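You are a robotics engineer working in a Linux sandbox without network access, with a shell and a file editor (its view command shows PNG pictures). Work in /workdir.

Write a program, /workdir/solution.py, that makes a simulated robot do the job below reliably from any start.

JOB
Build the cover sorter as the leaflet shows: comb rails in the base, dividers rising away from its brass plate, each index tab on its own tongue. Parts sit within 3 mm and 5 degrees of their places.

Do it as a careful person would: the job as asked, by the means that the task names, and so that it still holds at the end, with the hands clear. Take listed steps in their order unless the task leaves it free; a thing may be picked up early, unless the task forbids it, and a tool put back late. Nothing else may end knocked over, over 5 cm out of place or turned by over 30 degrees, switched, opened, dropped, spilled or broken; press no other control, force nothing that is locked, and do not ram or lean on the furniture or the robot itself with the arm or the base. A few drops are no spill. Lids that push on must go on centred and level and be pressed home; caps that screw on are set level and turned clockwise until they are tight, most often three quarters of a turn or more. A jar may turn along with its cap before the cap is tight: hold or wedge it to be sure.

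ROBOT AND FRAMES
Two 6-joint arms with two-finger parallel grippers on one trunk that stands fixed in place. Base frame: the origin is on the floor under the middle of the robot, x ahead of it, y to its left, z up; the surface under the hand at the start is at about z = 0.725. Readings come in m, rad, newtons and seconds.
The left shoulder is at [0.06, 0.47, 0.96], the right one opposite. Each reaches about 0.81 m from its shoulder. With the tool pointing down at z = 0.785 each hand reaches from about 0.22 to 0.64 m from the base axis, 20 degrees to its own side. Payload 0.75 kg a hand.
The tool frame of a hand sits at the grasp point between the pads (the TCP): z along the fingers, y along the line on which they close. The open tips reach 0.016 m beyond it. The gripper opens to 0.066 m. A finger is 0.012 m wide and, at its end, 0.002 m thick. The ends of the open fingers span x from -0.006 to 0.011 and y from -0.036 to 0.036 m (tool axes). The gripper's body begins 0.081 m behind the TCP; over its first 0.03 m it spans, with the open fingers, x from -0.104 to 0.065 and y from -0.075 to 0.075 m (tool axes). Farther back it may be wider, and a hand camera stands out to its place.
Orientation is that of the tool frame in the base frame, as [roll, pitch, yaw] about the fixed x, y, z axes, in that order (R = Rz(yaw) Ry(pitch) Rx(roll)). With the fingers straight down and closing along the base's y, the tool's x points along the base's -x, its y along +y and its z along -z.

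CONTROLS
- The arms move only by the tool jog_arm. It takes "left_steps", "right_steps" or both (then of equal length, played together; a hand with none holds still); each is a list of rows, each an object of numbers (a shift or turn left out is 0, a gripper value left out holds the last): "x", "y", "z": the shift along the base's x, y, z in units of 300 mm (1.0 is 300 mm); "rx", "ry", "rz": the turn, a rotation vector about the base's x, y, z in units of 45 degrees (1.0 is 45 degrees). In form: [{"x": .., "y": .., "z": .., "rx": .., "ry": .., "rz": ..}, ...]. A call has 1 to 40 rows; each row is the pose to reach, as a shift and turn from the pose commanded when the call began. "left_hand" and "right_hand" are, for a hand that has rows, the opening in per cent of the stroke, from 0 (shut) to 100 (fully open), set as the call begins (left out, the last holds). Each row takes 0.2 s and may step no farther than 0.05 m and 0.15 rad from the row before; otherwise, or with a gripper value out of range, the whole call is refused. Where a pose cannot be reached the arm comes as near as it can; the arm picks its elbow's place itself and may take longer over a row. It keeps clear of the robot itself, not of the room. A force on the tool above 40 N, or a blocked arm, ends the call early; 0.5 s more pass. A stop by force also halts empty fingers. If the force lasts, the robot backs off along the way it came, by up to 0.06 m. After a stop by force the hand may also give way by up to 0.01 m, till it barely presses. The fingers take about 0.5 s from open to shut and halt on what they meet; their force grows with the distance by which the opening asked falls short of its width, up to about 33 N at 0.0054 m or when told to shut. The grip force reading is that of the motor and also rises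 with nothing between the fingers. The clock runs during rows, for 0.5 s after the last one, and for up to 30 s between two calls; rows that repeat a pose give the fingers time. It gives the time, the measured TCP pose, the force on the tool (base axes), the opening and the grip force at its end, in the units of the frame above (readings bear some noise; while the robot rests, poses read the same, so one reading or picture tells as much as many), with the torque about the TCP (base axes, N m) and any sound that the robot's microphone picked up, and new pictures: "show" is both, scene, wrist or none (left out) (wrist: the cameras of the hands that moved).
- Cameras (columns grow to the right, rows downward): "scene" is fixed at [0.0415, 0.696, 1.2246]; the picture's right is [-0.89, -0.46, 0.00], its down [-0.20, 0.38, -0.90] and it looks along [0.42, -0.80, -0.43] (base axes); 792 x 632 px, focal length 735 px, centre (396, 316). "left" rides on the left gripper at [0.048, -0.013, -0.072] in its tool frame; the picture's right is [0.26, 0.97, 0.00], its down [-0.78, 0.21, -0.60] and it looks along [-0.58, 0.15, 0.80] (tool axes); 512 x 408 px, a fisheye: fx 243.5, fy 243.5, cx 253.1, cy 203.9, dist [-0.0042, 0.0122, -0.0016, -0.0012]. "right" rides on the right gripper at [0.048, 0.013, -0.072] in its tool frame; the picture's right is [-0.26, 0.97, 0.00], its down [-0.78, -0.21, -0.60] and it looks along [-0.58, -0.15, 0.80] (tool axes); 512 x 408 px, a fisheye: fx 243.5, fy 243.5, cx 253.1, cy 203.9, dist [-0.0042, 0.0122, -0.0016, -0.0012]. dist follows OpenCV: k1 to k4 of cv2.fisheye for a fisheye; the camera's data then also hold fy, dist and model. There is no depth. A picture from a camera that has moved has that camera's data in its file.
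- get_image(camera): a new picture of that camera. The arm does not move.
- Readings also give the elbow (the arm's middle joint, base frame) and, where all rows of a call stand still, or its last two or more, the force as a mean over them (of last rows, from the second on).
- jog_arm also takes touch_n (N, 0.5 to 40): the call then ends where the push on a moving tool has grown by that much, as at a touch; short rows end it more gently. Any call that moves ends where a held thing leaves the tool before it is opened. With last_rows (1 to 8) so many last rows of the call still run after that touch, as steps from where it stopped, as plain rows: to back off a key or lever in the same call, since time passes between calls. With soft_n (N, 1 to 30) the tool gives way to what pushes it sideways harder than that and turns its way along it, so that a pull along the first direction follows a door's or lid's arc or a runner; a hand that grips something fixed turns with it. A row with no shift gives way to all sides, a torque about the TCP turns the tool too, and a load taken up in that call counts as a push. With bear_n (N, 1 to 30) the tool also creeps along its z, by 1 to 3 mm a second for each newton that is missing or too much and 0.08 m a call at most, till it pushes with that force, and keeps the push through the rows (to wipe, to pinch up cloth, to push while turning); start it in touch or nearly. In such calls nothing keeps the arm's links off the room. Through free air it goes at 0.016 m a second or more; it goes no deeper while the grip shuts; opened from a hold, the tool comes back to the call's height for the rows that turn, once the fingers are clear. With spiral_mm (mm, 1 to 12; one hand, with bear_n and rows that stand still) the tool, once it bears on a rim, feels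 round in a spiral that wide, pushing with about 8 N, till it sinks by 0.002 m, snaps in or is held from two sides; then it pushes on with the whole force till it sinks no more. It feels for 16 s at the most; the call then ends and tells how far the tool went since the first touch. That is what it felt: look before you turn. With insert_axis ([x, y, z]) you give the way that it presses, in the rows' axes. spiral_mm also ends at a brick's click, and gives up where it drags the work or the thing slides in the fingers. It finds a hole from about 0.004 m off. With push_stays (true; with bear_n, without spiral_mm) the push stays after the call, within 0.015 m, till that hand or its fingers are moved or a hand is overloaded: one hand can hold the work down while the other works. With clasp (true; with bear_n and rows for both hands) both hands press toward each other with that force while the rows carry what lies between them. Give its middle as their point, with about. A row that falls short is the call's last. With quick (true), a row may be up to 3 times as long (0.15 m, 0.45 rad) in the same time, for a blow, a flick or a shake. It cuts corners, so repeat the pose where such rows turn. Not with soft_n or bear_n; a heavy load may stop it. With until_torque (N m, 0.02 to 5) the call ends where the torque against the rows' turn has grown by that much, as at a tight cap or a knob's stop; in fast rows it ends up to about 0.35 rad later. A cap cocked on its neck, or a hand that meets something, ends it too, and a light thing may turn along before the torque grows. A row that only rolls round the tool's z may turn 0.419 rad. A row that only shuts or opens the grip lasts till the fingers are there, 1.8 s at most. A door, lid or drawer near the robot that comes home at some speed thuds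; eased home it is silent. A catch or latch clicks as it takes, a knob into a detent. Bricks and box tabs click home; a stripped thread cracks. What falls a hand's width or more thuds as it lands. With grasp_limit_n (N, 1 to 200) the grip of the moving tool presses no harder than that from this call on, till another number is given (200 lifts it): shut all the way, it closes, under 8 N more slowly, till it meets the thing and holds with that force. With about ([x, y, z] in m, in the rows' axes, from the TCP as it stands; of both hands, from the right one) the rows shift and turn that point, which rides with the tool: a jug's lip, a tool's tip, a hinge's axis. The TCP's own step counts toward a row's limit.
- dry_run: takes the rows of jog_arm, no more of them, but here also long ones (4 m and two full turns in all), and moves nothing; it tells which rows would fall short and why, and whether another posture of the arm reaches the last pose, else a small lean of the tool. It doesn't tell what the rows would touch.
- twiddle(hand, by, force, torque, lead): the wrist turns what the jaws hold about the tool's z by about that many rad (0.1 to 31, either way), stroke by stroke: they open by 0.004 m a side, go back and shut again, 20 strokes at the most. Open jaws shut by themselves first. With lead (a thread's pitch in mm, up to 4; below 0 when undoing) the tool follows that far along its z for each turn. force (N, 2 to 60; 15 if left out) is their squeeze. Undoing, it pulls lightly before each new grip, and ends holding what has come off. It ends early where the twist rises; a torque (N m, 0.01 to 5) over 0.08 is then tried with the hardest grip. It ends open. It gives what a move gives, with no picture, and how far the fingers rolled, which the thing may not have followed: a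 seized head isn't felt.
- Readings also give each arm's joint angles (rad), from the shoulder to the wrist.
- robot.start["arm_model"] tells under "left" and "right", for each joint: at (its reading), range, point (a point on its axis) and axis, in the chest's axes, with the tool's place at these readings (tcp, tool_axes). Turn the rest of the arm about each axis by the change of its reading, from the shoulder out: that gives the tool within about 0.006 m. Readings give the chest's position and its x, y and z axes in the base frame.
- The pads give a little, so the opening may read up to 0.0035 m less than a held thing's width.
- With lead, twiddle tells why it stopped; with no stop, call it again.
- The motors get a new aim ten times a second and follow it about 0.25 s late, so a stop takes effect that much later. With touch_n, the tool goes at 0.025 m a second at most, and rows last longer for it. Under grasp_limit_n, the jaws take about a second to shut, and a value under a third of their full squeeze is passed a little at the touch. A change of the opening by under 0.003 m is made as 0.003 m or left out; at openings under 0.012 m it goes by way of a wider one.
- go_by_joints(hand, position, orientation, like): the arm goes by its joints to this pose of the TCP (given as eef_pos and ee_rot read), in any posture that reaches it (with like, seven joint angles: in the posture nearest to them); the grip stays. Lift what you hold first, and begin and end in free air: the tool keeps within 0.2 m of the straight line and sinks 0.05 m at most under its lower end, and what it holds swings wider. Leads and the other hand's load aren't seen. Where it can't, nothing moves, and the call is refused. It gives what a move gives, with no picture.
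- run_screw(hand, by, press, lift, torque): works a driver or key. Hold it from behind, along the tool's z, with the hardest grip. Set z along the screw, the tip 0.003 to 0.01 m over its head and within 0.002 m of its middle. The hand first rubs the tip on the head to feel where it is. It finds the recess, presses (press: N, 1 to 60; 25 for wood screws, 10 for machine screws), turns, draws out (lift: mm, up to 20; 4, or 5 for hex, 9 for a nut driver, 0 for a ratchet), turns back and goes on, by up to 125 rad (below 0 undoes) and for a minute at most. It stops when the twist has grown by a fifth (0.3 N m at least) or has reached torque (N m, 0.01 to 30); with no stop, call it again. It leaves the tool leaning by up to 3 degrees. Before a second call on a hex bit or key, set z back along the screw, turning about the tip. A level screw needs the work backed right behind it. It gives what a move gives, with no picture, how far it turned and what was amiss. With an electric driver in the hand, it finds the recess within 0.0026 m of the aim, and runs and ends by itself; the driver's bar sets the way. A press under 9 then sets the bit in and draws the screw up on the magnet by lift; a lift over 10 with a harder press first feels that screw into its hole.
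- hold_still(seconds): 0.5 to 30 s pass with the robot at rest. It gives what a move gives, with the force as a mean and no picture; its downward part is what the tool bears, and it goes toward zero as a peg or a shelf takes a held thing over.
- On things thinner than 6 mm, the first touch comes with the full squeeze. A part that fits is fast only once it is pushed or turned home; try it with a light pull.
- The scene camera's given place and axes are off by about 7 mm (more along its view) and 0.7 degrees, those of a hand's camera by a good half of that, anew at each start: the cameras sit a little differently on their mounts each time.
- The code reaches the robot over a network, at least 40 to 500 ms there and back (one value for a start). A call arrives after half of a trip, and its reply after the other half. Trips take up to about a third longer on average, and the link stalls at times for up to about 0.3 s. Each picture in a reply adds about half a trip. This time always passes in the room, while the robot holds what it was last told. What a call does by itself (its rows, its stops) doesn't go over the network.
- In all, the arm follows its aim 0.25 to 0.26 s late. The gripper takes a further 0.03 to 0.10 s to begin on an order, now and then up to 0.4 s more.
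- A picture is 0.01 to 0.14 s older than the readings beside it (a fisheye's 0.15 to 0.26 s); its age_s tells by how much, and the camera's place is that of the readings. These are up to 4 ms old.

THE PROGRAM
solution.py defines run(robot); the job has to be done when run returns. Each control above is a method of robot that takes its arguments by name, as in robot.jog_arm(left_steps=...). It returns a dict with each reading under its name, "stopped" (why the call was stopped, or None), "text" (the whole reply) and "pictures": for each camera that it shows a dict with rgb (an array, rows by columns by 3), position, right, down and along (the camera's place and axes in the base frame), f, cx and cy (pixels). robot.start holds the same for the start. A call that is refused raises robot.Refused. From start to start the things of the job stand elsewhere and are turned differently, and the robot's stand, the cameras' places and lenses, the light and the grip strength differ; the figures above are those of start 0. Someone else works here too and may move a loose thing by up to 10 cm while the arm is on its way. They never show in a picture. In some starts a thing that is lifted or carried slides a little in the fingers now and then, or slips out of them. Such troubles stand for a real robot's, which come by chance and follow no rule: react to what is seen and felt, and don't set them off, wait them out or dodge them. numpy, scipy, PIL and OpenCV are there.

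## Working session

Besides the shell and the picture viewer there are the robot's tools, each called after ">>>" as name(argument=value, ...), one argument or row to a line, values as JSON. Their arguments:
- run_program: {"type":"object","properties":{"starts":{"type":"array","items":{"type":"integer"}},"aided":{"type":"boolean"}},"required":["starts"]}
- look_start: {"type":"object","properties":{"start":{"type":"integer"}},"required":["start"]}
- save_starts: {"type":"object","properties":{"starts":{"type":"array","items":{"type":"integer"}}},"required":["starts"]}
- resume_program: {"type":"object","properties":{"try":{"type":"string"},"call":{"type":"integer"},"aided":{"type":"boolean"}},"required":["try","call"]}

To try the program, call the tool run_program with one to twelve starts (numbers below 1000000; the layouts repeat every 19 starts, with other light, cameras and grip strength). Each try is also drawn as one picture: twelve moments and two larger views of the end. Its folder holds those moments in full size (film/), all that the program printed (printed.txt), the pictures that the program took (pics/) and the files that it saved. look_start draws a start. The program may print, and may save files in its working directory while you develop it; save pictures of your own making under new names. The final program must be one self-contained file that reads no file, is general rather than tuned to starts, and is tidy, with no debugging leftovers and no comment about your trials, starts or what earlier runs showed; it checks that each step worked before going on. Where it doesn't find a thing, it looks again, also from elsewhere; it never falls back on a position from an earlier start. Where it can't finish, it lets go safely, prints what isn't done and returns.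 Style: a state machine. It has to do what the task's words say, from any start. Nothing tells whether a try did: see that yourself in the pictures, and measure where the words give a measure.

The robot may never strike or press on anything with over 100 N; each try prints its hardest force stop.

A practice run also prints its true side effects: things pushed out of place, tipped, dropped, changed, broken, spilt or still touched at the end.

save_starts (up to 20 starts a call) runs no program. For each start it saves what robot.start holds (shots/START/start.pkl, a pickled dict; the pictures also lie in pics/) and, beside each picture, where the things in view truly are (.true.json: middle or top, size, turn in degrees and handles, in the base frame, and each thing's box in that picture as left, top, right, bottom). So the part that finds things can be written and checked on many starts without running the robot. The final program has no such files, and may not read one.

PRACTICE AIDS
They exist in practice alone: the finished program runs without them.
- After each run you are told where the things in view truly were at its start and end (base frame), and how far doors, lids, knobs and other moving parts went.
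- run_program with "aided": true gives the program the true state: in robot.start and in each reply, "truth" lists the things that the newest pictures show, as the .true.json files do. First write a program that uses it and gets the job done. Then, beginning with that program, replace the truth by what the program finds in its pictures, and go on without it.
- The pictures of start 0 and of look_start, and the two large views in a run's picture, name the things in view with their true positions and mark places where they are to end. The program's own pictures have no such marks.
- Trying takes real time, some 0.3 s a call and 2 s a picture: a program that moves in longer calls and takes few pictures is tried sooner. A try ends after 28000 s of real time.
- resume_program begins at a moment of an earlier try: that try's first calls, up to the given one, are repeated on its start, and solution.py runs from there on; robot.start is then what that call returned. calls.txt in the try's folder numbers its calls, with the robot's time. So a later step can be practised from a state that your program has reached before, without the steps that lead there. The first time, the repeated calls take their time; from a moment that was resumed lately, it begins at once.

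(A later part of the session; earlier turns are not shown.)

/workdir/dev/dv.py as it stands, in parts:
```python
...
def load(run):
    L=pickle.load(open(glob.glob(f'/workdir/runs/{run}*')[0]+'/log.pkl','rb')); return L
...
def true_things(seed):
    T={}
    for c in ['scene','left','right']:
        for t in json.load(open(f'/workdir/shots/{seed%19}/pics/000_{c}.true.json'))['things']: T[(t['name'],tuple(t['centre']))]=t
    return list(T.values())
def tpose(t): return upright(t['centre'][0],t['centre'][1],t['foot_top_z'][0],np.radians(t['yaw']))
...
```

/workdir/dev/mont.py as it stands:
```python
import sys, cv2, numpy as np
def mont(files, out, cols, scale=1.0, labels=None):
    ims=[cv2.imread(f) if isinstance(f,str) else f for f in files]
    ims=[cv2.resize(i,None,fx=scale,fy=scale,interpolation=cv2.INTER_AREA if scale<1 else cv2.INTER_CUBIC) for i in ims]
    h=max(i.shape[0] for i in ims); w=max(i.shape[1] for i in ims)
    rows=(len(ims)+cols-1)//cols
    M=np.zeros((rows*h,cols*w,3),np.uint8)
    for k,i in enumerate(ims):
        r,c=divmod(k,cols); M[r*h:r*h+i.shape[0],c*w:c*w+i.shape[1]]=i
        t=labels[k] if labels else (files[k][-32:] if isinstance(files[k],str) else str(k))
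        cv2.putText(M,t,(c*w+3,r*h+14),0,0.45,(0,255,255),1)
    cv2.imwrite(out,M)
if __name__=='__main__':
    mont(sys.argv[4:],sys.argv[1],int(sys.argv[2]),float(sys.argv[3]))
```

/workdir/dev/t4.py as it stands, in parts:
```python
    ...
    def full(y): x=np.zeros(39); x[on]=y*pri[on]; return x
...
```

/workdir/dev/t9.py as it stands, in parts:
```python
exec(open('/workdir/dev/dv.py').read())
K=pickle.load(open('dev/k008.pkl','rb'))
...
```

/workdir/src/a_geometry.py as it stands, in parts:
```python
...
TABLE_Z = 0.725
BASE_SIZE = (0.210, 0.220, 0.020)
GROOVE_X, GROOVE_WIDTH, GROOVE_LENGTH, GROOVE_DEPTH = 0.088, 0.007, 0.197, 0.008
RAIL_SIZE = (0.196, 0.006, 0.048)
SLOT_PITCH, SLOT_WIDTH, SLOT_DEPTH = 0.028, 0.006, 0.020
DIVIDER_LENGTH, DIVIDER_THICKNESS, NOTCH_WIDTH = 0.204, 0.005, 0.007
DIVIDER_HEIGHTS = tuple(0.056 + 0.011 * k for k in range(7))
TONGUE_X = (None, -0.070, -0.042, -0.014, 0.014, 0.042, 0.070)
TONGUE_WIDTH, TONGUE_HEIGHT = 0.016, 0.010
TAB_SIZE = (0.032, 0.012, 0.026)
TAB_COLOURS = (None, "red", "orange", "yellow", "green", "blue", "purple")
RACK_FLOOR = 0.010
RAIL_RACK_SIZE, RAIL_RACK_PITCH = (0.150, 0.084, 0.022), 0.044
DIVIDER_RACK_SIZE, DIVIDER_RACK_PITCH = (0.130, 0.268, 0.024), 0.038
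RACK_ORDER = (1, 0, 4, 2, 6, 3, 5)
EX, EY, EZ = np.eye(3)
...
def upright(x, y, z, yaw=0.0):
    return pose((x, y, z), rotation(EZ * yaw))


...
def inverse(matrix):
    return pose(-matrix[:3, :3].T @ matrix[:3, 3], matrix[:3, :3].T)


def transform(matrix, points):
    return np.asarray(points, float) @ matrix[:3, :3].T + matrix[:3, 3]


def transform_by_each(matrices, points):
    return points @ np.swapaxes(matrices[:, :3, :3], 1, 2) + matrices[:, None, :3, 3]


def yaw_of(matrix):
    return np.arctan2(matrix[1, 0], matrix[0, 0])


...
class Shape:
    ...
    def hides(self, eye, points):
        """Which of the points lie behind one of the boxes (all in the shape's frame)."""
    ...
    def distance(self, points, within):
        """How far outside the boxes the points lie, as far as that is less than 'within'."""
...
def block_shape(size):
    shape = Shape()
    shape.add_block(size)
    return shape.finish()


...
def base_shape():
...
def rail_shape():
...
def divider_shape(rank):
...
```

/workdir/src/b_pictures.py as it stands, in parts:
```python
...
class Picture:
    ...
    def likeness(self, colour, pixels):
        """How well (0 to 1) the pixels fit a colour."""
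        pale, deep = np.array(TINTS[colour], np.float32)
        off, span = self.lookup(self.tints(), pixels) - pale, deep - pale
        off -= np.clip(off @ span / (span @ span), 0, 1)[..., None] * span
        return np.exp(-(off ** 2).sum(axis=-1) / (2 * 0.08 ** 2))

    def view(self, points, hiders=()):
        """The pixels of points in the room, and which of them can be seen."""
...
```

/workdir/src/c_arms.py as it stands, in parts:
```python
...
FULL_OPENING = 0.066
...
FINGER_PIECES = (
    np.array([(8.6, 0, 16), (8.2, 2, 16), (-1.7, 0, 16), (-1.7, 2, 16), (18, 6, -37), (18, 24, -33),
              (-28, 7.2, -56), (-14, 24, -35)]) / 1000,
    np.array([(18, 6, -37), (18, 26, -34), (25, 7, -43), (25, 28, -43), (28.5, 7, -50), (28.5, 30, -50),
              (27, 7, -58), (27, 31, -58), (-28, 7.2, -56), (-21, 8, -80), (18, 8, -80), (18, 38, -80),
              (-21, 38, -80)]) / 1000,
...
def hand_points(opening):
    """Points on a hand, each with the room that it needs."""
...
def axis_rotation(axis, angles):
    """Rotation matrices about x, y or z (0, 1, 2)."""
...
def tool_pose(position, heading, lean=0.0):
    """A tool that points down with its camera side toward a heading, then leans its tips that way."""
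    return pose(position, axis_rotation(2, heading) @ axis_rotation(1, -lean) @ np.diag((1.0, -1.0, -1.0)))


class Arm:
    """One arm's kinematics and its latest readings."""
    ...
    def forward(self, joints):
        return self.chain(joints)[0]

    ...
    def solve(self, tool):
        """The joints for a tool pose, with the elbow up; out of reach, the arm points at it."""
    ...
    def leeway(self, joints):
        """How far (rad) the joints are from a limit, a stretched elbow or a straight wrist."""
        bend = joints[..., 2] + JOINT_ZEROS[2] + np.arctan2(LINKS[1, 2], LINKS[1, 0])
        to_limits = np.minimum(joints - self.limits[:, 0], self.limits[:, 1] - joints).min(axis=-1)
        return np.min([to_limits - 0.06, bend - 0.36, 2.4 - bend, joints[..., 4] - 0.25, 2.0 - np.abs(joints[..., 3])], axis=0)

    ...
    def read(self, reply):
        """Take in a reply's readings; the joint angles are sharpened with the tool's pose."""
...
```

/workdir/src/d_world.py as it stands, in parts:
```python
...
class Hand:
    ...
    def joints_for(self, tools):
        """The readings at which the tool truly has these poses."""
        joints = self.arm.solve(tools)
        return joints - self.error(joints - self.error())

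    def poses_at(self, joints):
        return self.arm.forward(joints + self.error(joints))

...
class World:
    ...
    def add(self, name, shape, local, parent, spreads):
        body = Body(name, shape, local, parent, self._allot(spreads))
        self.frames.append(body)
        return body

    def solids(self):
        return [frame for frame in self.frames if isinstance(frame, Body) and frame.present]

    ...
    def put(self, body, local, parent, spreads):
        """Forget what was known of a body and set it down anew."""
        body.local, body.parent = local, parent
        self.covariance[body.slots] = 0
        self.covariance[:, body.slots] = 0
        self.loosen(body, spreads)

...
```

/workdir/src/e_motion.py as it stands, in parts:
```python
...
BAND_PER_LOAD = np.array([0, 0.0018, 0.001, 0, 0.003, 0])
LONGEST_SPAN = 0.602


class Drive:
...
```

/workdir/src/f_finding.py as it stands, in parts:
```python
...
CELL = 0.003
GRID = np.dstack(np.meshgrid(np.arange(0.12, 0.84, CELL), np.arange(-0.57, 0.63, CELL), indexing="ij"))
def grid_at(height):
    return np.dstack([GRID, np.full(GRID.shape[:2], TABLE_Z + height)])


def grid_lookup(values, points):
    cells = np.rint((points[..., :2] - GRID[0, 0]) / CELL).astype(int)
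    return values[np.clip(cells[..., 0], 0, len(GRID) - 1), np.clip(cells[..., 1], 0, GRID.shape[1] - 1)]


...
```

```bash
cd /workdir; cat >> src/f_finding.py <<'E'


class Tabletop:
    """What pictures tell of the table apart from the kit: its front edge, free room and clutter."""

    def __init__(self, pictures, solids):
        points = grid_at(0.0)
        bare, seen = np.zeros(GRID.shape[:2], bool), np.zeros(GRID.shape[:2], bool)
        for picture in pictures:
            pixels, in_view = picture.view(points, solids)
            in_view &= np.linalg.norm(points - picture.eye[:3, 3], axis=2) < 0.62
            bare |= in_view & (picture.likeness("table", pixels) > 0.35)
            seen |= in_view
        self.edge = GRID[np.argmax(bare.sum(axis=1) > 0.5 * bare.sum(axis=1).max()), 0, 0]
        under_kit = np.any([body.shape.distance(transform(inverse(body.pose()), points), 0.02) < 0.02
                            for body in solids], axis=0)
        on_table = GRID[..., 0] > self.edge + 0.01
        clutter = (seen & on_table & ~bare & ~under_kit).astype(np.uint8)
        clutter = cv2.morphologyEx(clutter, cv2.MORPH_OPEN, np.ones((4, 4), np.uint8))
        inside = CELL * cv2.distanceTransform(cv2.morphologyEx(clutter, cv2.MORPH_CLOSE, np.ones((9, 9), np.uint8)), cv2.DIST_L2, 3)
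        self.heights = TABLE_Z + cv2.dilate(np.where(inside > 0, np.minimum(0.02 + 2 * inside, 0.28), 0), np.ones((5, 5), np.uint8))
        free = on_table & (seen | under_kit) & (clutter == 0)
        self.room = CELL * cv2.distanceTransform(free.astype(np.uint8), cv2.DIST_L2, 3)
E
cat > src/g_planning.py <<'E'


# --------------------------------------------------------------------------------------
# Planning: grips, places, and ways through free air
# --------------------------------------------------------------------------------------
PAD = np.array((0.0035, 0, 0.006))
TAKING_GAP, LEAVING_GAP = 0.014, 0.008
STAND_OFF, HOVER = 0.05, 0.022
AMPLE = 0.02
TRUNK_FRONT = 0.13
HALF_TURN = upright(0, 0, 0, np.pi)


class Grips:
    """Tool poses in a part's frame, each with the width between the pads and a cost."""

    def __init__(self, rows):
        self.tools, self.widths, self.costs = (np.array(column) for column in zip(*rows))


def pads_at(point, heading, lean):
    return tool_pose(point, heading, np.radians(lean)) @ pose(-PAD)


def plate_grips(top, thickness):
    return Grips([(pads_at((x, 0, top - 0.009), heading, lean), thickness, (x / 0.05) ** 2 + ((lean - 20) / 40) ** 2)
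                  for x in (np.arange(6) - 2.5) * SLOT_PITCH for heading in (0, np.pi) for lean in range(-45, 46, 5)])


def tab_grips():
    return Grips([(pads_at((0, 0, TAB_SIZE[2] - 0.009), quarter * np.pi / 2, lean), TAB_SIZE[1 - quarter % 2],
                   0.3 * (quarter % 2) + (lean / 35) ** 2) for quarter in range(4) for lean in range(-55, 56, 5)])


def lip_grips():
    """The base is pinched by the lip between a groove and its side."""
    inner, outer, rows = GROOVE_X + GROOVE_WIDTH / 2, BASE_SIZE[0] / 2, []
    for x, y, heading, lean in product((-1, 1), np.linspace(-0.08, 0.08, 9), (-np.pi / 2, np.pi / 2), range(-40, 41, 10)):
        tool = pads_at((x * (inner + outer) / 2, y, 0), heading, lean)
        tool[2, 3] += BASE_SIZE[2] - 0.0055 - transform(tool, FINGER_PIECES[0][:4])[:, 2].min()
        rows.append((tool, outer - inner, (lean / 25) ** 2))
    return Grips(rows)


class Place:
    """Where a part may rest. It first engages 'depth' above that, and is lined up by two supports if given."""

    def __init__(self, parent, local, depth=0.0, supports=()):
        self.parent, self.local, self.depth, self.supports = parent, local, depth, supports

    def nominal(self):
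        return self.local if self.parent is None else self.parent.pose() @ self.local

    def pose(self):
        if not self.supports:
            return self.nominal()
        left, right = (transform(body.pose(), point) for body, point in self.supports)
        return upright(*(left + right)[:2] / 2, self.nominal()[2, 3], np.arctan2(*(right - left)[1::-1]))


class Move:
    """One hand takes a part with a grip and brings it to a place, maybe half turned."""

    def __init__(self, cost, hand, grip, place, turn):
        self.cost, self.hand, self.grip, self.place, self.turn = cost, hand, grip, place, turn

    def goal(self):
        return self.place.pose() @ self.turn


def shortfall(margin, ample):
    """A cost that grows as a margin shrinks, and is infinite without one."""
    return np.where(margin < 0, np.inf, np.clip(1 - margin / ample, 0, 1) ** 2)


class Planner:
    def __init__(self, world):
        self.world = world
        self.tabletop = None

    def obstacles(self, without=()):
        return [(body.shape, body.pose()) for body in self.world.solids() if body not in without]

    def clearance(self, tools, points, obstacles):
        """For each tool pose, the least room to spare round points that ride on the tool."""
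        placed, room = transform_by_each(tools, points[:, :3]), points[:, 3]
        floor = TABLE_Z if self.tabletop is None else grid_lookup(self.tabletop.heights, placed)
        spare = np.minimum(placed[..., 2] - floor, placed[..., 0] - TRUNK_FRONT + room) - room
        within = AMPLE + room.max()
        low, high = placed.min(axis=(0, 1)) - within, placed.max(axis=(0, 1)) + within
        for shape, place in obstacles:
            reach = np.linalg.norm(np.abs(shape.bounds).max(axis=0))
            if (place[:3, 3] > low - reach).all() and (place[:3, 3] < high + reach).all():
                spare = np.minimum(spare, shape.distance(transform(inverse(place), placed), within) - room)
        return np.minimum(spare.min(axis=1), AMPLE)

    def grip_costs(self, hand, grips, place, rise, gap, obstacles):
        """What each grip costs at a place, with the way in and out for the open hand and the lift."""
        tools = place @ grips.tools
        stages = np.array([tools, tools @ pose(-EZ * STAND_OFF / 2), tools @ pose(-EZ * STAND_OFF), pose(EZ * rise) @ tools])
        joints = hand.joints_for(stages)
        costs = shortfall(hand.arm.leeway(joints).min(axis=0), 0.25)
        costs[np.ptp(joints, axis=0).max(axis=1) > 0.9] = np.inf
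        for width in np.unique(grips.widths):
            chosen = np.isfinite(costs) & (grips.widths == width)
            if chosen.any():
                spare = self.clearance(stages[:, chosen].reshape(-1, 4, 4), hand_points(width + gap), obstacles)
                costs[chosen] += 2 * shortfall(spare.reshape(len(stages), -1).min(axis=0) + 0.001, 0.008)
        return costs

    def taking_costs(self, part, place, rise, obstacles):
        return {hand: part.grips.costs + self.grip_costs(hand, part.grips, place, rise, TAKING_GAP, obstacles)
                for hand in self.world.hands.values()}

    def best_move(self, part, taking, places, obstacles):
        best = Move(np.inf, None, None, None, None)
        for (hand, costs), place, turn in product(taking.items(), places, part.turns):
            if costs.min() < best.cost:
                total = costs + self.grip_costs(hand, part.grips, place.pose() @ turn, place.depth + HOVER, LEAVING_GAP, obstacles)
                if total.min() < best.cost:
                    best = Move(total.min(), hand, total.argmin(), place, turn)
        return best

    def next_move(self, part, stops, direct=True, later=None):
        """The move that brings a part home, or to one of the stops from which it can be brought home.

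        'later' are the obstacles that will stand by the time of that second move.
        """
        now = self.obstacles([part.body])
        taking = self.taking_costs(part, part.body.pose(), part.place.depth + HOVER, now)
        best = self.best_move(part, taking, [part.home] if direct else [], now)
        for stop in stops:
            if best.cost < 3 + 2 * (best.place is not part.home):
                break
            move = self.best_move(part, taking, [stop], now)
            if move.cost + 1 < best.cost:
                move.cost += 1 + self.homing_cost(part, stop.pose(), stop.depth, later or now)
                best = min(best, move, key=lambda option: option.cost)
        return best if np.isfinite(best.cost) else None

    def homing_cost(self, part, place, depth, obstacles):
        return self.best_move(part, self.taking_costs(part, place, depth + HOVER, obstacles), [part.home], obstacles).cost

    def route(self, hand, goal, points, obstacles):
        """Joint vectors that lead to a goal, raised on the way as far as it takes, and the room along them."""
        def raised(joints, rise):
            tool = pose(EZ * rise) @ hand.arm.forward(joints)
            wrist = hand.arm.wrist(tool)
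            allowed = np.sqrt(max(0.58 ** 2 - wrist[2] ** 2, 0.04))
            tool[:2, 3] -= wrist[:2] * max(0, 1 - allowed / np.linalg.norm(wrist[:2]))
            solved = hand.arm.solve(tool)
            fit = hand.arm.leeway(solved) > -0.04 and np.abs(solved - joints)[3:].max() < 1.2
            return solved if fit else np.r_[solved[:3], joints[3:]]

        start, best = hand.arm.joints, (-np.inf, None)
        ends = self.clearance(hand.poses_at(np.array([start, goal])), points, obstacles)
        for rises in sorted(product((0, 0.05, 0.1, 0.16, 0.23), repeat=2), key=sum):
            corners = [start] + [raised(joints, rise) for joints, rise in zip((start, goal), rises) if rise] + [goal]
            samples = np.concatenate([np.linspace(a, b, 2 + int(np.abs((b - a) / JOINT_STEPS).max() * 2))
                                      for a, b in zip(corners, corners[1:])])
            tools = hand.poses_at(samples)
            to_ends = np.linalg.norm(tools[:, None, :3, 3] - tools[[0, -1], :3, 3], axis=2)
            wanted = np.minimum(AMPLE, (ends + 0.25 * to_ends).min(axis=1))
            lack = (self.clearance(tools, points, obstacles) - wanted).min()
            best = max(best, (lack - 0.01 * sum(rises), corners[1:]), key=lambda option: option[0])
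            if lack > -0.002:
                break
        return best[1], best[0]
E
sed -i '1i from itertools import product\n' src/a_geometry.py
python - <<'E'
p='/workdir/src/e_motion.py'; s=open(p).read()
s=s.replace("LONGEST_SPAN = 0.602\n","LONGEST_SPAN = 0.602\nJOINT_STEPS = np.array([0.05, 0.055, 0.08, 0.12, 0.11, 0.13])\n")
open(p,'w').write(s)
E
cat > src/h_kit.py <<'E'


# --------------------------------------------------------------------------------------
# The kit in the world: its parts, where they are, and where they belong
# --------------------------------------------------------------------------------------
IN_RACK = (0.001, 0.001, 0.0003, 0.008, 0.001, 0.004)


class Part:
    """A part enters its place with two feet, 'span' apart; 'play' is how loosely it then sits."""

    def __init__(self, body, grips, home, span, play, symmetric, colour=None):
        self.body, self.grips, self.home, self.span, self.play, self.colour = body, grips, home, span, play, colour
        self.turns = (np.eye(4), HALF_TURN) if symmetric else (np.eye(4),)
        self.place = None
        self.stops = []


class Kit:
    def __init__(self, world):
        self.world = world
        self.base = self._body("base", base_shape())
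        self.rail_rack = self._body("rail rack", block_shape(RAIL_RACK_SIZE))
        self.divider_rack = self._body("divider rack", block_shape(DIVIDER_RACK_SIZE))
        self.rails = [self._rail(side) for side in (-1, 1)]
        self.dividers = [self._divider(rank) for rank in range(7)]
        self.tabs = [self._tab(rank) for rank in range(1, 7)]
        self.packing = {
            self.rail_rack: [(rail, pose((0, (k - 0.5) * RAIL_RACK_PITCH, RACK_FLOOR))) for k, rail in enumerate(self.rails)],
            self.divider_rack: [(self.dividers[rank], pose((0, (k - 3) * DIVIDER_RACK_PITCH, RACK_FLOOR)))
                                for k, rank in enumerate(RACK_ORDER)],
        }

    def _body(self, name, shape):
        return self.world.add(name, shape, np.eye(4), None, np.full(6, 0.001))

    def _rail(self, side):
        home = Place(self.base, upright(side * GROOVE_X, 0, BASE_SIZE[2] - GROOVE_DEPTH, np.pi / 2), GROOVE_DEPTH)
        return Part(self._body("comb rail", rail_shape()), plate_grips(RAIL_SIZE[2], RAIL_SIZE[1]), home,
                    RAIL_SIZE[0], (0.0004, 0.0004, 0.0002, 0.015, 0.001, 0.003), True)

    def _divider(self, rank):
        along = (rank - 3) * SLOT_PITCH
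        slots = [(rail.body, (along, 0, RAIL_SIZE[2] - SLOT_DEPTH)) for rail in self.rails]
        home = Place(self.base, pose((0, along, BASE_SIZE[2])), 2 * SLOT_DEPTH, slots)
        return Part(self._body(f"divider {rank + 1}", divider_shape(rank)), plate_grips(DIVIDER_HEIGHTS[rank], DIVIDER_THICKNESS),
                    home, 2 * GROOVE_X, (0.0008, 0.0008, 0.0003, 0.015, 0.001, 0.004), False)

    def _tab(self, rank):
        home = Place(self.dividers[rank].body, pose((TONGUE_X[rank], 0, DIVIDER_HEIGHTS[rank])), TONGUE_HEIGHT)
        return Part(self._body(f"{TAB_COLOURS[rank]} tab", block_shape(TAB_SIZE)), tab_grips(), home,
                    0.0, (0.0004, 0.0004, 0.0003, 0.02, 0.01, 0.03), True, TAB_COLOURS[rank])

    def in_order(self):
        """The leaflet's order: rails, dividers from the back, the three back tabs, the three front tabs."""
        return self.rails + self.dividers[::-1] + self.tabs[3:] + self.tabs[:3]

    def rest(self, part, place, spreads):
        part.place, part.body.present = place, True
        self.world.put(part.body, place.local, place.parent, spreads)

    def unpack(self, rack):
        for part, local in self.packing[rack]:
            self.rest(part, Place(rack, local, rack.shape.bounds[1, 2] - RACK_FLOOR), IN_RACK)
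E
cat > dev/p1.py <<'E'
exec(open('/workdir/dev/dv.py').read())
def kit_world(seed):
    start=pickle.load(open(f'/workdir/shots/{seed}/start.pkl','rb')); T=true_things(seed)
    w=World({h:Arm(h,start) for h in('left','right')}); kit=Kit(w); S=on_table(.001,.01)
    w.put(kit.base,tpose([t for t in T if 'base' in t['name']][0]),None,S); kit.base.present=True
    for rack,key in((kit.rail_rack,'rail'),(kit.divider_rack,'divider')):
        R=[tpose(t) for t in T if key in t['name']]; c=np.mean([d[:3,3] for d in R],0)
        w.put(rack,upright(c[0],c[1],TABLE_Z,yaw_of(R[0])),None,S); rack.present=True; kit.unpack(rack)
    for tab in kit.tabs:
        t=[t for t in T if t['name'].startswith(tab.colour)]
        if t: kit.rest(tab,Place(None,tpose(t[0])),S)
        else: kit.rest(tab,Place(None,upright(.4,.4,TABLE_Z)),S); print('missing',seed,tab.colour)
    return w,kit,Planner(w)
if __name__=='__main__':
  w,kit,pl=kit_world(4)
  for yaw in [int(a) for a in sys.argv[1:]]:
    for cx,cy in product((.33,.40),(-.06,-.02,.03)):
        w.put(kit.base,upright(cx,cy,TABLE_Z,np.radians(yaw)),None,on_table(.001,.01)); t0=time.time()
        for p in kit.in_order(): p.body.present=False
        kit.rail_rack.present=kit.divider_rack.present=False; s=''
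        for p in kit.in_order():
            ob=pl.obstacles([p.body]); c=[]
            for h in w.hands.values():
                m=pl.best_move(p,{h:p.grips.costs},[p.home],ob); c.append(m.cost)
            s+=('%.1f'%c[1] if p in kit.dividers else '%.1f/%.1f'%tuple(c))+' '
            if p in(kit.rails[1],kit.dividers[0]): s+='| '
            kit.rest(p,p.home,p.play)
        print(yaw,cx,cy,s.replace('inf','--'),'%.0fs'%(time.time()-t0))
E
export OMP_NUM_THREADS=1; python dev/p1.py -90 -110 -70 & python dev/p1.py 90 0 180 > /tmp/o2; wait; cat /tmp/o2
```

```text
-90 0.33 -0.06 0.1/0.1 --/0.1 | 0.1 0.8 0.8 0.8 0.8 0.8 0.8 | 0.3/0.0 1.2/0.0 2.6/0.0 0.0/0.0 0.0/0.0 0.3/0.3  6s
-90 0.33 -0.02 0.1/0.2 3.9/0.1 | 0.1 0.8 0.8 0.8 0.8 0.8 0.8 | 0.1/0.0 0.5/0.0 1.5/0.0 0.0/0.0 0.0/0.0 0.3/0.3  6s
-90 0.33 0.03 0.1/-- 0.1/0.1 | 0.1 1.0 1.0 1.3 0.8 0.8 0.8 | 0.0/0.0 0.1/0.0 0.5/0.0 0.0/0.1 0.0/0.1 0.3/0.5  6s
-90 0.4 -0.06 0.1/0.1 --/0.1 | 0.1 0.8 0.8 0.8 0.8 0.8 0.8 | 0.8/0.0 2.8/0.0 --/0.0 0.0/0.0 0.0/0.0 0.4/0.3  5s
-90 0.4 -0.02 0.1/0.7 --/0.1 | 0.1 1.0 1.0 1.2 0.8 0.8 0.8 | 0.3/0.0 1.6/0.0 3.7/0.0 0.0/0.1 0.0/0.0 0.3/0.4  5s
-90 0.4 0.03 0.1/-- 0.5/0.1 | 0.2 1.6 1.6 1.5 0.8 0.8 0.8 | 0.1/0.2 0.6/0.2 1.9/0.3 0.0/0.4 0.0/0.3 0.3/1.0  5s
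-110 0.33 -0.06 0.1/0.2 2.5/0.1 | 0.1 0.8 0.8 0.8 0.9 0.8 0.8 | 0.5/0.0 1.8/0.0 5.4/0.0 0.0/0.0 0.0/0.0 0.3/0.3  5s
-110 0.33 -0.02 0.1/-- 0.4/0.1 | 0.1 0.8 0.8 0.8 0.9 0.8 0.8 | 0.1/0.0 1.0/0.0 2.0/0.0 0.0/0.1 0.0/0.0 0.3/0.3  5s
-110 0.33 0.03 0.1/-- 0.1/0.1 | 0.1 1.1 1.0 1.4 0.9 0.9 0.9 | 0.0/0.0 0.2/0.0 1.0/0.0 0.0/0.3 0.0/0.2 0.3/1.2  6s
-110 0.4 -0.06 0.1/1.7 1.4/0.1 | 0.1 0.8 0.8 0.9 0.9 0.8 0.8 | 1.4/0.0 2.8/0.0 --/0.0 0.0/0.0 0.1/0.0 0.8/0.3  5s
-110 0.4 -0.02 0.1/-- 0.4/0.1 | 0.1 0.8 0.9 1.3 0.9 0.8 0.8 | 0.8/0.0 1.5/0.0 3.2/0.0 0.0/0.2 0.0/0.1 0.3/0.5  5s
-110 0.4 0.03 0.1/-- 0.1/0.1 | 0.1 1.1 1.3 1.6 1.3 1.3 1.2 | 0.2/0.2 0.8/0.1 1.5/0.0 0.0/0.7 0.0/0.4 0.3/--  5s
-70 0.33 -0.06 0.1/0.1 --/0.1 | 0.1 0.8 0.8 0.8 0.8 0.8 0.8 | 0.2/0.0 0.7/0.0 1.5/0.0 0.0/0.0 0.0/0.0 0.4/0.3  6s
-70 0.33 -0.02 0.1/0.1 --/0.1 | 0.1 0.8 0.8 0.8 0.8 0.8 0.8 | 0.1/0.0 0.3/0.0 0.8/0.0 0.0/0.0 0.0/0.0 0.3/0.3  6s
-70 0.33 0.03 0.1/0.6 --/0.1 | 0.2 1.3 1.1 1.3 0.8 0.8 0.8 | 0.0/0.1 0.0/0.2 0.2/0.3 0.0/0.0 0.0/0.0 0.3/0.4  5s
-70 0.4 -0.06 0.1/0.1 --/0.1 | 0.2 1.0 0.8 0.8 0.8 0.8 0.8 | 0.6/0.0 1.6/0.0 3.1/0.3 0.0/0.0 0.0/0.0 0.4/0.3  5s
-70 0.4 -0.02 0.1/0.1 --/0.1 | 0.6 1.7 1.1 1.1 0.8 0.8 0.8 | 0.2/0.1 0.8/0.3 1.9/0.6 0.0/0.0 0.0/0.0 0.4/0.4  5s
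-70 0.4 0.03 0.1/0.5 --/0.1 | -- 4.0 2.5 1.6 0.8 0.8 0.8 | 0.0/0.8 0.3/0.8 0.9/1.0 0.0/0.2 0.0/0.3 0.3/0.6  5s
90 0.33 -0.06 --/0.1 0.1/0.1 | 0.1 0.8 0.8 0.8 0.8 0.8 0.8 | 0.0/0.0 0.0/0.0 0.0/0.0 1.6/0.0 0.5/0.0 2.4/0.3  6s
90 0.33 -0.02 3.9/0.1 0.1/0.2 | 0.1 0.8 0.8 0.8 0.9 0.8 0.8 | 0.0/0.0 0.0/0.0 0.0/0.0 0.6/0.0 0.2/0.0 0.4/0.3  6s
90 0.33 0.03 0.1/0.1 0.1/-- | 0.1 0.8 0.8 0.8 1.5 1.1 1.1 | 0.0/0.0 0.0/0.1 0.0/0.2 0.1/0.0 0.0/0.0 0.3/0.3  6s
90 0.4 -0.06 --/0.1 0.1/0.1 | 0.1 0.8 0.8 0.8 0.9 0.8 0.9 | 0.2/0.0 0.0/0.0 0.0/0.0 --/0.0 1.8/0.0 --/0.3  5s
90 0.4 -0.02 --/0.1 0.1/0.7 | 0.1 0.8 0.8 0.8 1.5 1.1 1.2 | 0.0/0.0 0.0/0.0 0.0/0.1 2.4/0.0 0.6/0.0 1.7/0.3  5s
90 0.4 0.03 0.5/0.1 0.1/-- | 0.1 0.8 0.8 1.0 1.5 2.0 2.1 | 0.0/0.2 0.0/0.3 0.0/0.5 0.7/0.0 0.2/0.1 0.4/0.3  5s
0 0.33 -0.06 0.1/0.1 0.1/0.1 | 0.1 0.8 0.8 0.8 0.8 0.8 0.8 | 0.1/0.0 0.1/0.0 0.0/0.5 0.6/0.0 0.5/0.0 0.3/0.3  6s
0 0.33 -0.02 0.1/0.1 0.1/0.1 | 0.1 0.8 0.8 0.8 0.8 0.8 0.8 | 0.0/0.0 0.0/0.4 0.0/1.0 0.1/0.0 0.0/0.0 0.3/0.3  6s
0 0.33 0.03 0.1/0.1 0.1/0.1 | -- 2.8 1.1 0.8 0.8 0.8 0.8 | 0.0/0.4 0.0/1.0 0.0/1.7 0.0/0.0 0.0/0.0 0.3/0.3  6s
0 0.4 -0.06 0.1/0.1 0.9/0.1 | 0.1 0.8 0.8 0.8 0.8 0.8 0.8 | 0.5/0.0 0.5/0.4 0.5/1.2 1.0/0.0 0.8/0.0 1.1/0.3  5s
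0 0.4 -0.02 0.1/0.1 0.3/0.1 | 0.3 1.4 0.9 0.8 0.8 0.8 0.8 | 0.1/0.2 0.1/1.0 0.1/1.9 0.5/0.0 0.3/0.0 0.3/0.3  5s
0 0.4 0.03 0.1/0.1 0.1/0.4 | -- 4.5 2.0 1.1 1.5 0.8 0.8 | 0.0/1.0 0.0/1.8 0.0/3.6 0.0/0.0 0.0/0.0 0.3/0.3  5s
180 0.33 -0.06 0.1/0.1 0.1/0.1 | 0.1 0.8 0.8 0.8 0.8 0.8 0.8 | 0.6/0.0 0.8/0.0 1.0/0.0 0.1/0.0 0.1/0.0 0.5/0.3  7s
180 0.33 -0.02 0.1/0.1 0.1/0.1 | 0.1 0.8 0.8 0.8 0.8 0.8 1.2 | 0.1/0.0 0.5/0.0 0.6/0.0 0.0/0.4 0.0/0.0 0.4/0.3  6s
180 0.33 0.03 0.1/0.1 0.1/0.1 | 0.1 0.8 0.8 1.2 1.1 2.0 -- | 0.0/0.0 0.0/0.0 0.1/0.0 0.0/1.2 0.0/0.6 0.3/0.4  6s
180 0.4 -0.06 0.9/0.1 0.1/0.1 | 0.1 0.8 0.8 0.8 0.8 0.8 1.1 | 1.0/0.0 1.2/0.0 1.4/0.0 0.6/0.4 0.8/0.0 1.0/0.3  5s
180 0.4 -0.02 0.3/0.1 0.1/0.1 | 0.1 0.8 0.8 1.1 0.8 1.2 2.2 | 0.6/0.0 0.8/0.0 1.0/0.0 0.1/1.3 0.2/0.3 0.6/0.4  5s
180 0.4 0.03 0.1/0.4 0.1/0.1 | 0.1 0.8 1.1 1.6 2.0 3.3 -- | 0.0/0.0 0.1/0.0 0.3/0.0 0.0/-- 0.0/1.3 0.3/1.0  5s
```

```bash
cd /workdir; python - <<'E'
p='src/g_planning.py'; s=open(p).read()
a=s.index('    def best_move('); b=s.index('    def route(')
s=s[:a]+'''    def best_move(self, part, taking, targets, obstacles):
        """The cheapest move to one of the targets, each a place and what is left to pay from there."""
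        best = Move(np.inf, None, None, None, None)
        for (place, rest), (hand, costs), turn in product(targets, taking.items(), part.turns):
            if rest + costs.min() < best.cost:
                total = rest + costs + self.grip_costs(hand, part.grips, place.pose() @ turn, place.depth + HOVER,
                                                       LEAVING_GAP, obstacles)
                if total.min() < best.cost:
                    best = Move(total.min(), hand, total.argmin(), place, turn)
        return best

    def move_from(self, part, place, depth, targets, obstacles):
        return self.best_move(part, self.taking_costs(part, place, depth + HOVER, obstacles), targets, obstacles)

    def next_move(self, part, free_seats, spots):
        """The move that takes a part home, or to a seat or spot where it can be gripped anew."""
        obstacles = self.obstacles([part.body])
        taking = self.taking_costs(part, part.body.pose(), part.place.depth + HOVER, obstacles)
        targets = [(part.home, 0.0)]
        best = self.best_move(part, taking, targets, obstacles)
        if best.cost > EASY:
            targets += [(seat, REGRIP + self.move_from(part, seat.pose(), seat.depth, targets[:1], obstacles).cost)
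                        for seat in free_seats]
            best = self.best_move(part, taking, targets, obstacles)
        for spot in spots:
            if best.cost < EASY + REGRIP:
                break
            move = self.best_move(part, taking, [(spot, REGRIP)], obstacles)
            if move.cost < best.cost:
                move.cost += self.move_from(part, spot.pose(), 0.0, targets, obstacles).cost
                best = min(best, move, key=lambda option: option.cost)
        return best

    def spots(self, obstacles, count=5):
        """Places on the bare table, in easy reach of the left hand and well apart from everything."""
        points = grid_at(0.015)[::5, ::5].reshape(-1, 3)
        room = grid_lookup(self.tabletop.room, points) + 0.015
        for shape, place in obstacles:
            tall = max(0.0, place[2, 3] + shape.bounds[1, 2] - TABLE_Z - 0.06)
            flat = transform(inverse(place), points) * (1, 1, 0) + EZ * shape.bounds[1, 2] / 2
            room = np.minimum(room, shape.distance(flat, 0.2) - tall)
        merit = np.minimum(room, 0.07) - 0.15 * np.linalg.norm(points[:, :2] - (0.42, 0.33), axis=1)
        merit[room < 0.035] = -np.inf
        spots = []
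        while np.isfinite(merit.max()) and len(spots) < 4 * count:
            point = points[merit.argmax()]
            spots += [Place(None, upright(*point[:2], TABLE_Z, yaw)) for yaw in np.arange(4) * np.pi / 4]
            merit[np.linalg.norm(points - point, axis=1) < 0.06] = -np.inf
        return spots

    def viewpoint(self, hands, point, direction, distance=0.22):
        """A hand and a pose from which its camera sees a point, as nearly as may be from a direction."""
        count, random, obstacles = 1500, self.world.random, self.obstacles()
        away = direction / np.linalg.norm(direction) + 0.45 * random.standard_normal((count, 3))
        away[:, 2] = np.abs(away[:, 2])
        away /= np.linalg.norm(away, axis=1, keepdims=True)
        apart = distance * random.uniform(0.85, 1.5, count)
        across = np.cross(away, random.standard_normal((count, 3)))
        across /= np.linalg.norm(across, axis=1, keepdims=True)
        tools = np.tile(np.eye(4), (count, 1, 1))
        tools[:, :3, :3] = np.stack([np.cross(across, -away), across, -away], axis=2) @ axis_rotation(1, 0.17)
        wish = np.arccos(np.clip(away @ direction / np.linalg.norm(direction), -1, 1)) + 0.5 * apart / distance
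        best = (np.inf, None, None)
        for hand in hands:
            tools[:, :3, 3] = point + apart[:, None] * away - tools[:, :3, :3] @ hand.camera.local[:3, 3]
            joints = hand.joints_for(tools)
            costs = wish + 0.3 * shortfall(hand.arm.leeway(joints), 0.25) + 0.03 * np.abs(joints - hand.arm.joints).max(axis=1)
            chosen = np.argsort(costs)[:60]
            costs = costs[chosen] + shortfall(self.clearance(tools[chosen], hand_points(FULL_OPENING), obstacles) - 0.015, 0.005)
            for shape, place in obstacles:
                into = inverse(place)
                costs += 2 * shape.hides(transform(into, point), transform(into, point + apart[chosen, None] * away[chosen]))
            if costs.min() < best[0]:
                best = (costs.min(), hand, tools[chosen[costs.argmin()]].copy())
        return best[1:]

'''+s[b:]
s=s.replace("AMPLE = 0.02\n","AMPLE = 0.02\nEASY, REGRIP = 3.0, 1.5\n")
open(p,'w').write(s)

p='src/h_kit.py'; s=open(p).read()
s=s.replace('''        self.place = None
        self.stops = []
''','''        self.place = None
''')
s=s.replace('''        self.rails = [''','''        self.board = Part(self.base, lip_grips(), None, 0.0, None, False)
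        self.rails = [''')
s+='''
    def free_seats(self, part):
        """The empty seats of a part's fellows, in which it can be handed from one arm to the other."""
        fellows = self.rails if part in self.rails else self.tabs if part in self.tabs else []
        taken = [fellow.place for fellow in fellows] + [part.home]
        return [fellow.home for fellow in fellows if fellow.home not in taken]

    def built(self, base):
        """The shapes of the base with its rails and dividers, were it to stand at this pose."""
        return [(self.base.shape, base)] + [(part.body.shape, base @ part.home.local) for part in self.rails + self.dividers]


def choose_site(kit, planner):
    """The pose, within a straight slide, at which the arms can best reach all the base's seats."""
    here, outline = kit.base.pose(), kit.base.shape.points[kit.base.shape.strides >= 0.008]
    outline = outline[(outline[:, 2] > BASE_SIZE[2] - 0.001) & (np.abs(outline[:, :2]).max(axis=1) > 0.104)]
    sites = np.array([upright(here[0, 3] - ahead, here[1, 3] + aside, TABLE_Z, yaw_of(here) + turn)
                      for ahead in np.arange(0, 0.25, 0.015) for aside in np.arange(-6, 7) * 0.012
                      for turn in np.arange(-2, 3) * 0.1])
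    front = transform_by_each(sites, outline)[..., 0].min(axis=1)
    sites = sites[front > min(planner.tabletop.edge, transform(here, outline)[:, 0].min() - 0.001)]
    obstacles = planner.obstacles([kit.base] + [tab.body for tab in kit.tabs])
    points = np.c_[outline, np.zeros(len(outline))]
    room_here = planner.clearance(here[None], points, obstacles)[0]
    for share in (0.25, 0.5, 0.75, 1.0):
        room = planner.clearance(here + share * (sites - here), points, obstacles)
        sites, room = sites[room > min(0.008, room_here - 0.001)], room[room > min(0.008, room_here - 0.001)]

    def reach(part, local, hand):
        tools = (sites @ local)[:, None] @ part.grips.tools
        return (part.grips.costs + shortfall(hand.arm.leeway(hand.arm.solve(tools)) - 0.04, 0.25)).min(axis=1)

    left, right = planner.world.hands["left"], planner.world.hands["right"]
    costs = shortfall(room, AMPLE) + sum(reach(part, part.home.local, right) for part in kit.dividers[::6])
    for parts in (kit.rails, kit.tabs[::5]):
        homes = [part.home.local if part in kit.rails else pose((0, (3 if part is kit.tabs[5] else -2) * SLOT_PITCH, BASE_SIZE[2]))
                 @ part.home.local for part in parts]
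        by_left, by_right = ([reach(part, home, hand) for part, home in zip(parts, homes)] for hand in (left, right))
        handed_over = REGRIP + np.min(by_left, axis=0) + np.sum(by_right, axis=0)
        costs += np.min(by_left, axis=0) + np.minimum(np.max(by_left, axis=0), handed_over)
    slide = np.linalg.norm(sites[:, :2, 3] - here[:2, 3], axis=1) + 0.2 * np.linalg.norm(sites[:, :2, 0] - here[:2, 0], axis=1)
    return sites[np.argmin(np.minimum(costs, 50) + 3 * slide + 0.6 * (slide > 0.001))]
'''
open(p,'w').write(s)
E
cat > dev/p2.py <<'E'
__name__='x'
exec(open('/workdir/dev/p1.py').read())
EDGE={1:.19,3:.29,5:.29,9:.24,10:.19,11:.24,16:.24,17:.24,18:.29}
class TT: pass
ims=[]
for seed in [int(a) for a in sys.argv[2:]]:
    w,kit,pl=kit_world(seed); t=TT(); t0=time.time()
    xs=[transform(b.pose(),b.shape.points)[:,0].min() for b in w.solids()]
    t.edge=EDGE.get(seed,max(e for e in(.19,.24,.29) if e<min(xs)-.005)); t.heights=np.full(GRID.shape[:2],TABLE_Z); t.room=np.where((GRID[...,1]<.42)&(GRID[...,0]<.6),GRID[...,0]-t.edge,0); pl.tabletop=t
    here=kit.base.pose(); site=choose_site(kit,pl); t1=time.time()-t0
    s='%d edge %.2f %s %.0f -> %s %.0f (%.0fs) '%(seed,t.edge,here[:2,3],np.degrees(yaw_of(here)),site[:2,3],np.degrees(yaw_of(site)),t1)
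    ob=pl.obstacles([kit.base]+[t.body for t in kit.tabs]); m=pl.move_from(kit.board,here,-HOVER,[(Place(None,site,-HOVER),0)],ob)
    s+='draw %.1f %s\n   '%(m.cost,m.hand and m.hand.name)
    w.put(kit.base,site,None,on_table(.001,.01))
    if transform(site,(GROOVE_X,0,0))[1]>transform(site,(-GROOVE_X,0,0))[1]: order=kit.in_order()
    else: order=kit.in_order(); order[:2]=order[1::-1]
    for p in order:
        for hop in range(3):
            m=pl.next_move(p,kit.free_seats(p),pl.spots(pl.obstacles([p.body])) if p.colour else [])
            if m.hand is None: s+='FAIL'; kit.rest(p,p.home,p.play); break
            s+='%s%.1f'%(m.hand.name[0].upper(),m.cost); kit.rest(p,m.place,p.play)
            if m.place is p.home: break
            s+='t>' if m.place.parent is None else 's>'
        s+=' '
    print(s,'%.0fs'%(time.time()-t0))
E
export OMP_NUM_THREADS=1; python dev/p2.py a 0 1 2 3 4 5 6 7 8 9 & python dev/p2.py b 10 11 12 13 14 15 16 17 18 > /tmp/o2; wait; cat /tmp/o2
```

```text
0 edge 0.24 [ 0.415 -0.059] -89 -> [0.37  0.013] -100 (0s) draw 0.9 left
   L0.2 L0.1 R0.1 R1.0 R1.0 R1.4 R0.8 R0.8 R0.8 L0.2 L1.6 FAIL L0.0 L0.4 L0.4  10s
1 edge 0.19 [ 0.375 -0.044] -65 -> [ 0.375 -0.044] -65 (0s) draw 0.0 left
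   L1.7s>R0.1 L0.1 R0.2 R1.0 R0.8 R0.8 R0.8 R0.8 R0.8 L0.9 L1.3 L1.8 L0.0 L0.0 L0.6  8s
2 edge 0.24 [0.453 0.043] -92 -> [0.363 0.067] -92 (0s) draw 0.0 left
   L0.1 L0.1 R0.2 R1.6 R1.9 R1.5 R0.9 R0.8 R0.8 L0.0 FAIL L0.6 L1.0 L0.0 L0.4  11s
3 edge 0.29 [0.476 0.064] 85 -> [0.416 0.064] 85 (0s) draw 0.0 left
   L0.1 L0.1 R0.1 FAIL R1.1 R4.2 R1.8 R3.8 FAIL L0.7 L0.0 L0.0 L0.7 L0.2 L0.4  9s
4 edge 0.24 [ 0.464 -0.046] -97 -> [ 0.389 -0.046] -108 (0s) draw 0.0 right
   L1.0 L0.1 R0.1 R0.8 R0.8 R0.9 R0.9 R0.9 R0.8 L1.3 L3.0s>R0.0 L1.6s>R0.0 L0.1 L0.0 L0.6  12s
5 edge 0.29 [ 0.527 -0.008] -76 -> [0.407 0.028] -87 (0s) draw 0.0 left
   L0.9 L0.1 R0.3 R1.9 R1.9 R1.5 R0.8 R0.8 R0.8 L0.6 L0.9 L3.1s>R0.4 FAIL L0.0 L0.4  10s
6 edge 0.24 [ 0.402 -0.04 ] -90 -> [ 0.402 -0.04 ] -90 (0s) draw 0.0 left
   L1.9s>R0.3 L0.1 R0.1 R0.8 R0.8 R0.9 R0.8 R0.8 R0.8 L0.7 L1.6s>R0.0 L1.6s>R0.0 L0.0 L0.0 L0.4  13s
7 edge 0.24 [ 0.481 -0.005] -84 -> [0.361 0.031] -90 (0s) draw 0.0 left
   L0.2 L0.1 R0.1 R1.1 R1.1 R1.5 R0.8 R0.8 R0.8 FAIL L0.4 L1.1 L0.0 L0.1 L0.7  10s
8 edge 0.19 [0.427 0.004] -91 -> [0.322 0.076] -91 (0s) draw 0.0 left
   L0.1 L0.1 R0.1 R1.3 R1.3 R1.5 R0.8 R0.8 R0.9 L0.1 L0.0 FAIL L0.0 L0.3 L0.4  10s
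9 edge 0.24 [0.483 0.033] -103 -> [0.363 0.081] -97 (0s) draw 0.0 left
   L0.1 L0.1 R0.1 R1.8 R1.9 R1.6 R1.1 R1.0 R1.1 L1.8 L0.2 L0.5 L0.0 L0.0 FAIL  9s
10 edge 0.19 [ 0.422 -0.071] -3 -> [ 0.302 -0.071] -3 (0s) draw 0.2 right
   L0.1 L0.1 R0.1 R0.8 R0.8 R0.8 R0.8 R0.8 R0.8 L0.6 L0.1 L0.1 L1.5 L0.6 L0.6  9s
11 edge 0.24 [ 0.505 -0.04 ] 170 -> [ 0.355 -0.028] -179 (0s) draw 0.0 right
   L0.1 L0.1 R0.1 R0.8 R0.8 R0.8 R0.8 R0.8 R1.2 L0.5 L0.7 L0.9 L0.1 L0.4 L0.5  7s
12 edge 0.24 [0.419 0.008] -108 -> [0.374 0.08 ] -97 (0s) draw 0.0 left
   L0.1 L0.1 R0.2 R1.9 R1.9 R1.7 R1.1 R1.0 R1.0 L0.0 L0.9 L1.9 L0.0 L0.1 L0.4  8s
13 edge 0.24 [ 0.458 -0.057] -88 -> [0.368 0.003] -99 (0s) draw 0.0 left
   L0.3 L0.1 R0.1 R0.8 R1.0 R1.3 R0.8 R0.9 R0.8 L0.2 L0.9 FAIL L1.6 L0.8 L0.4  9s
14 edge 0.24 [ 0.381 -0.093] -86 -> [ 0.381 -0.093] -86 (0s) draw 0.0 left
   L1.7s>R0.1 L0.1 R0.1 R0.8 R0.8 R0.8 R0.8 R1.0 R0.8 L1.3 L1.5s>R0.0 L1.5s>R0.0 L0.1 L0.2 L0.7  14s
15 edge 0.24 [ 0.494 -0.064] -88 -> [ 0.419 -0.076] -88 (0s) draw 0.1 left
   L1.7s>R0.1 L0.1 R0.1 R0.8 R0.8 R0.8 R0.8 R0.8 R0.8 L1.5s>R0.0 L1.5s>R0.0 L1.6s>R0.0 L0.0 L0.3 L1.1  16s
16 edge 0.24 [ 0.374 -0.041] -174 -> [ 0.374 -0.041] -174 (0s) draw 0.0 left
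   L0.1 L0.2 R0.1 R0.8 R0.8 R0.8 R0.8 R0.8 R1.0 L0.9 L1.2 L1.2 L0.2 L0.3 FAIL  7s
17 edge 0.24 [ 0.5  -0.06] -2 -> [ 0.35  -0.012] -2 (0s) draw 0.0 right
   L0.1 L0.1 R0.3 R1.1 R0.8 R0.8 R0.8 R0.8 R0.8 L0.3 L0.0 L0.0 FAIL L0.8 L0.4  11s
18 edge 0.29 [ 0.466 -0.052] -89 -> [ 0.421 -0.004] -100 (0s) draw 0.0 left
   L0.8 L0.1 R0.1 R1.1 R1.1 R1.5 R0.8 R0.8 R0.8 L2.0 L1.9 FAIL L0.0 L0.0 FAIL  8s
```

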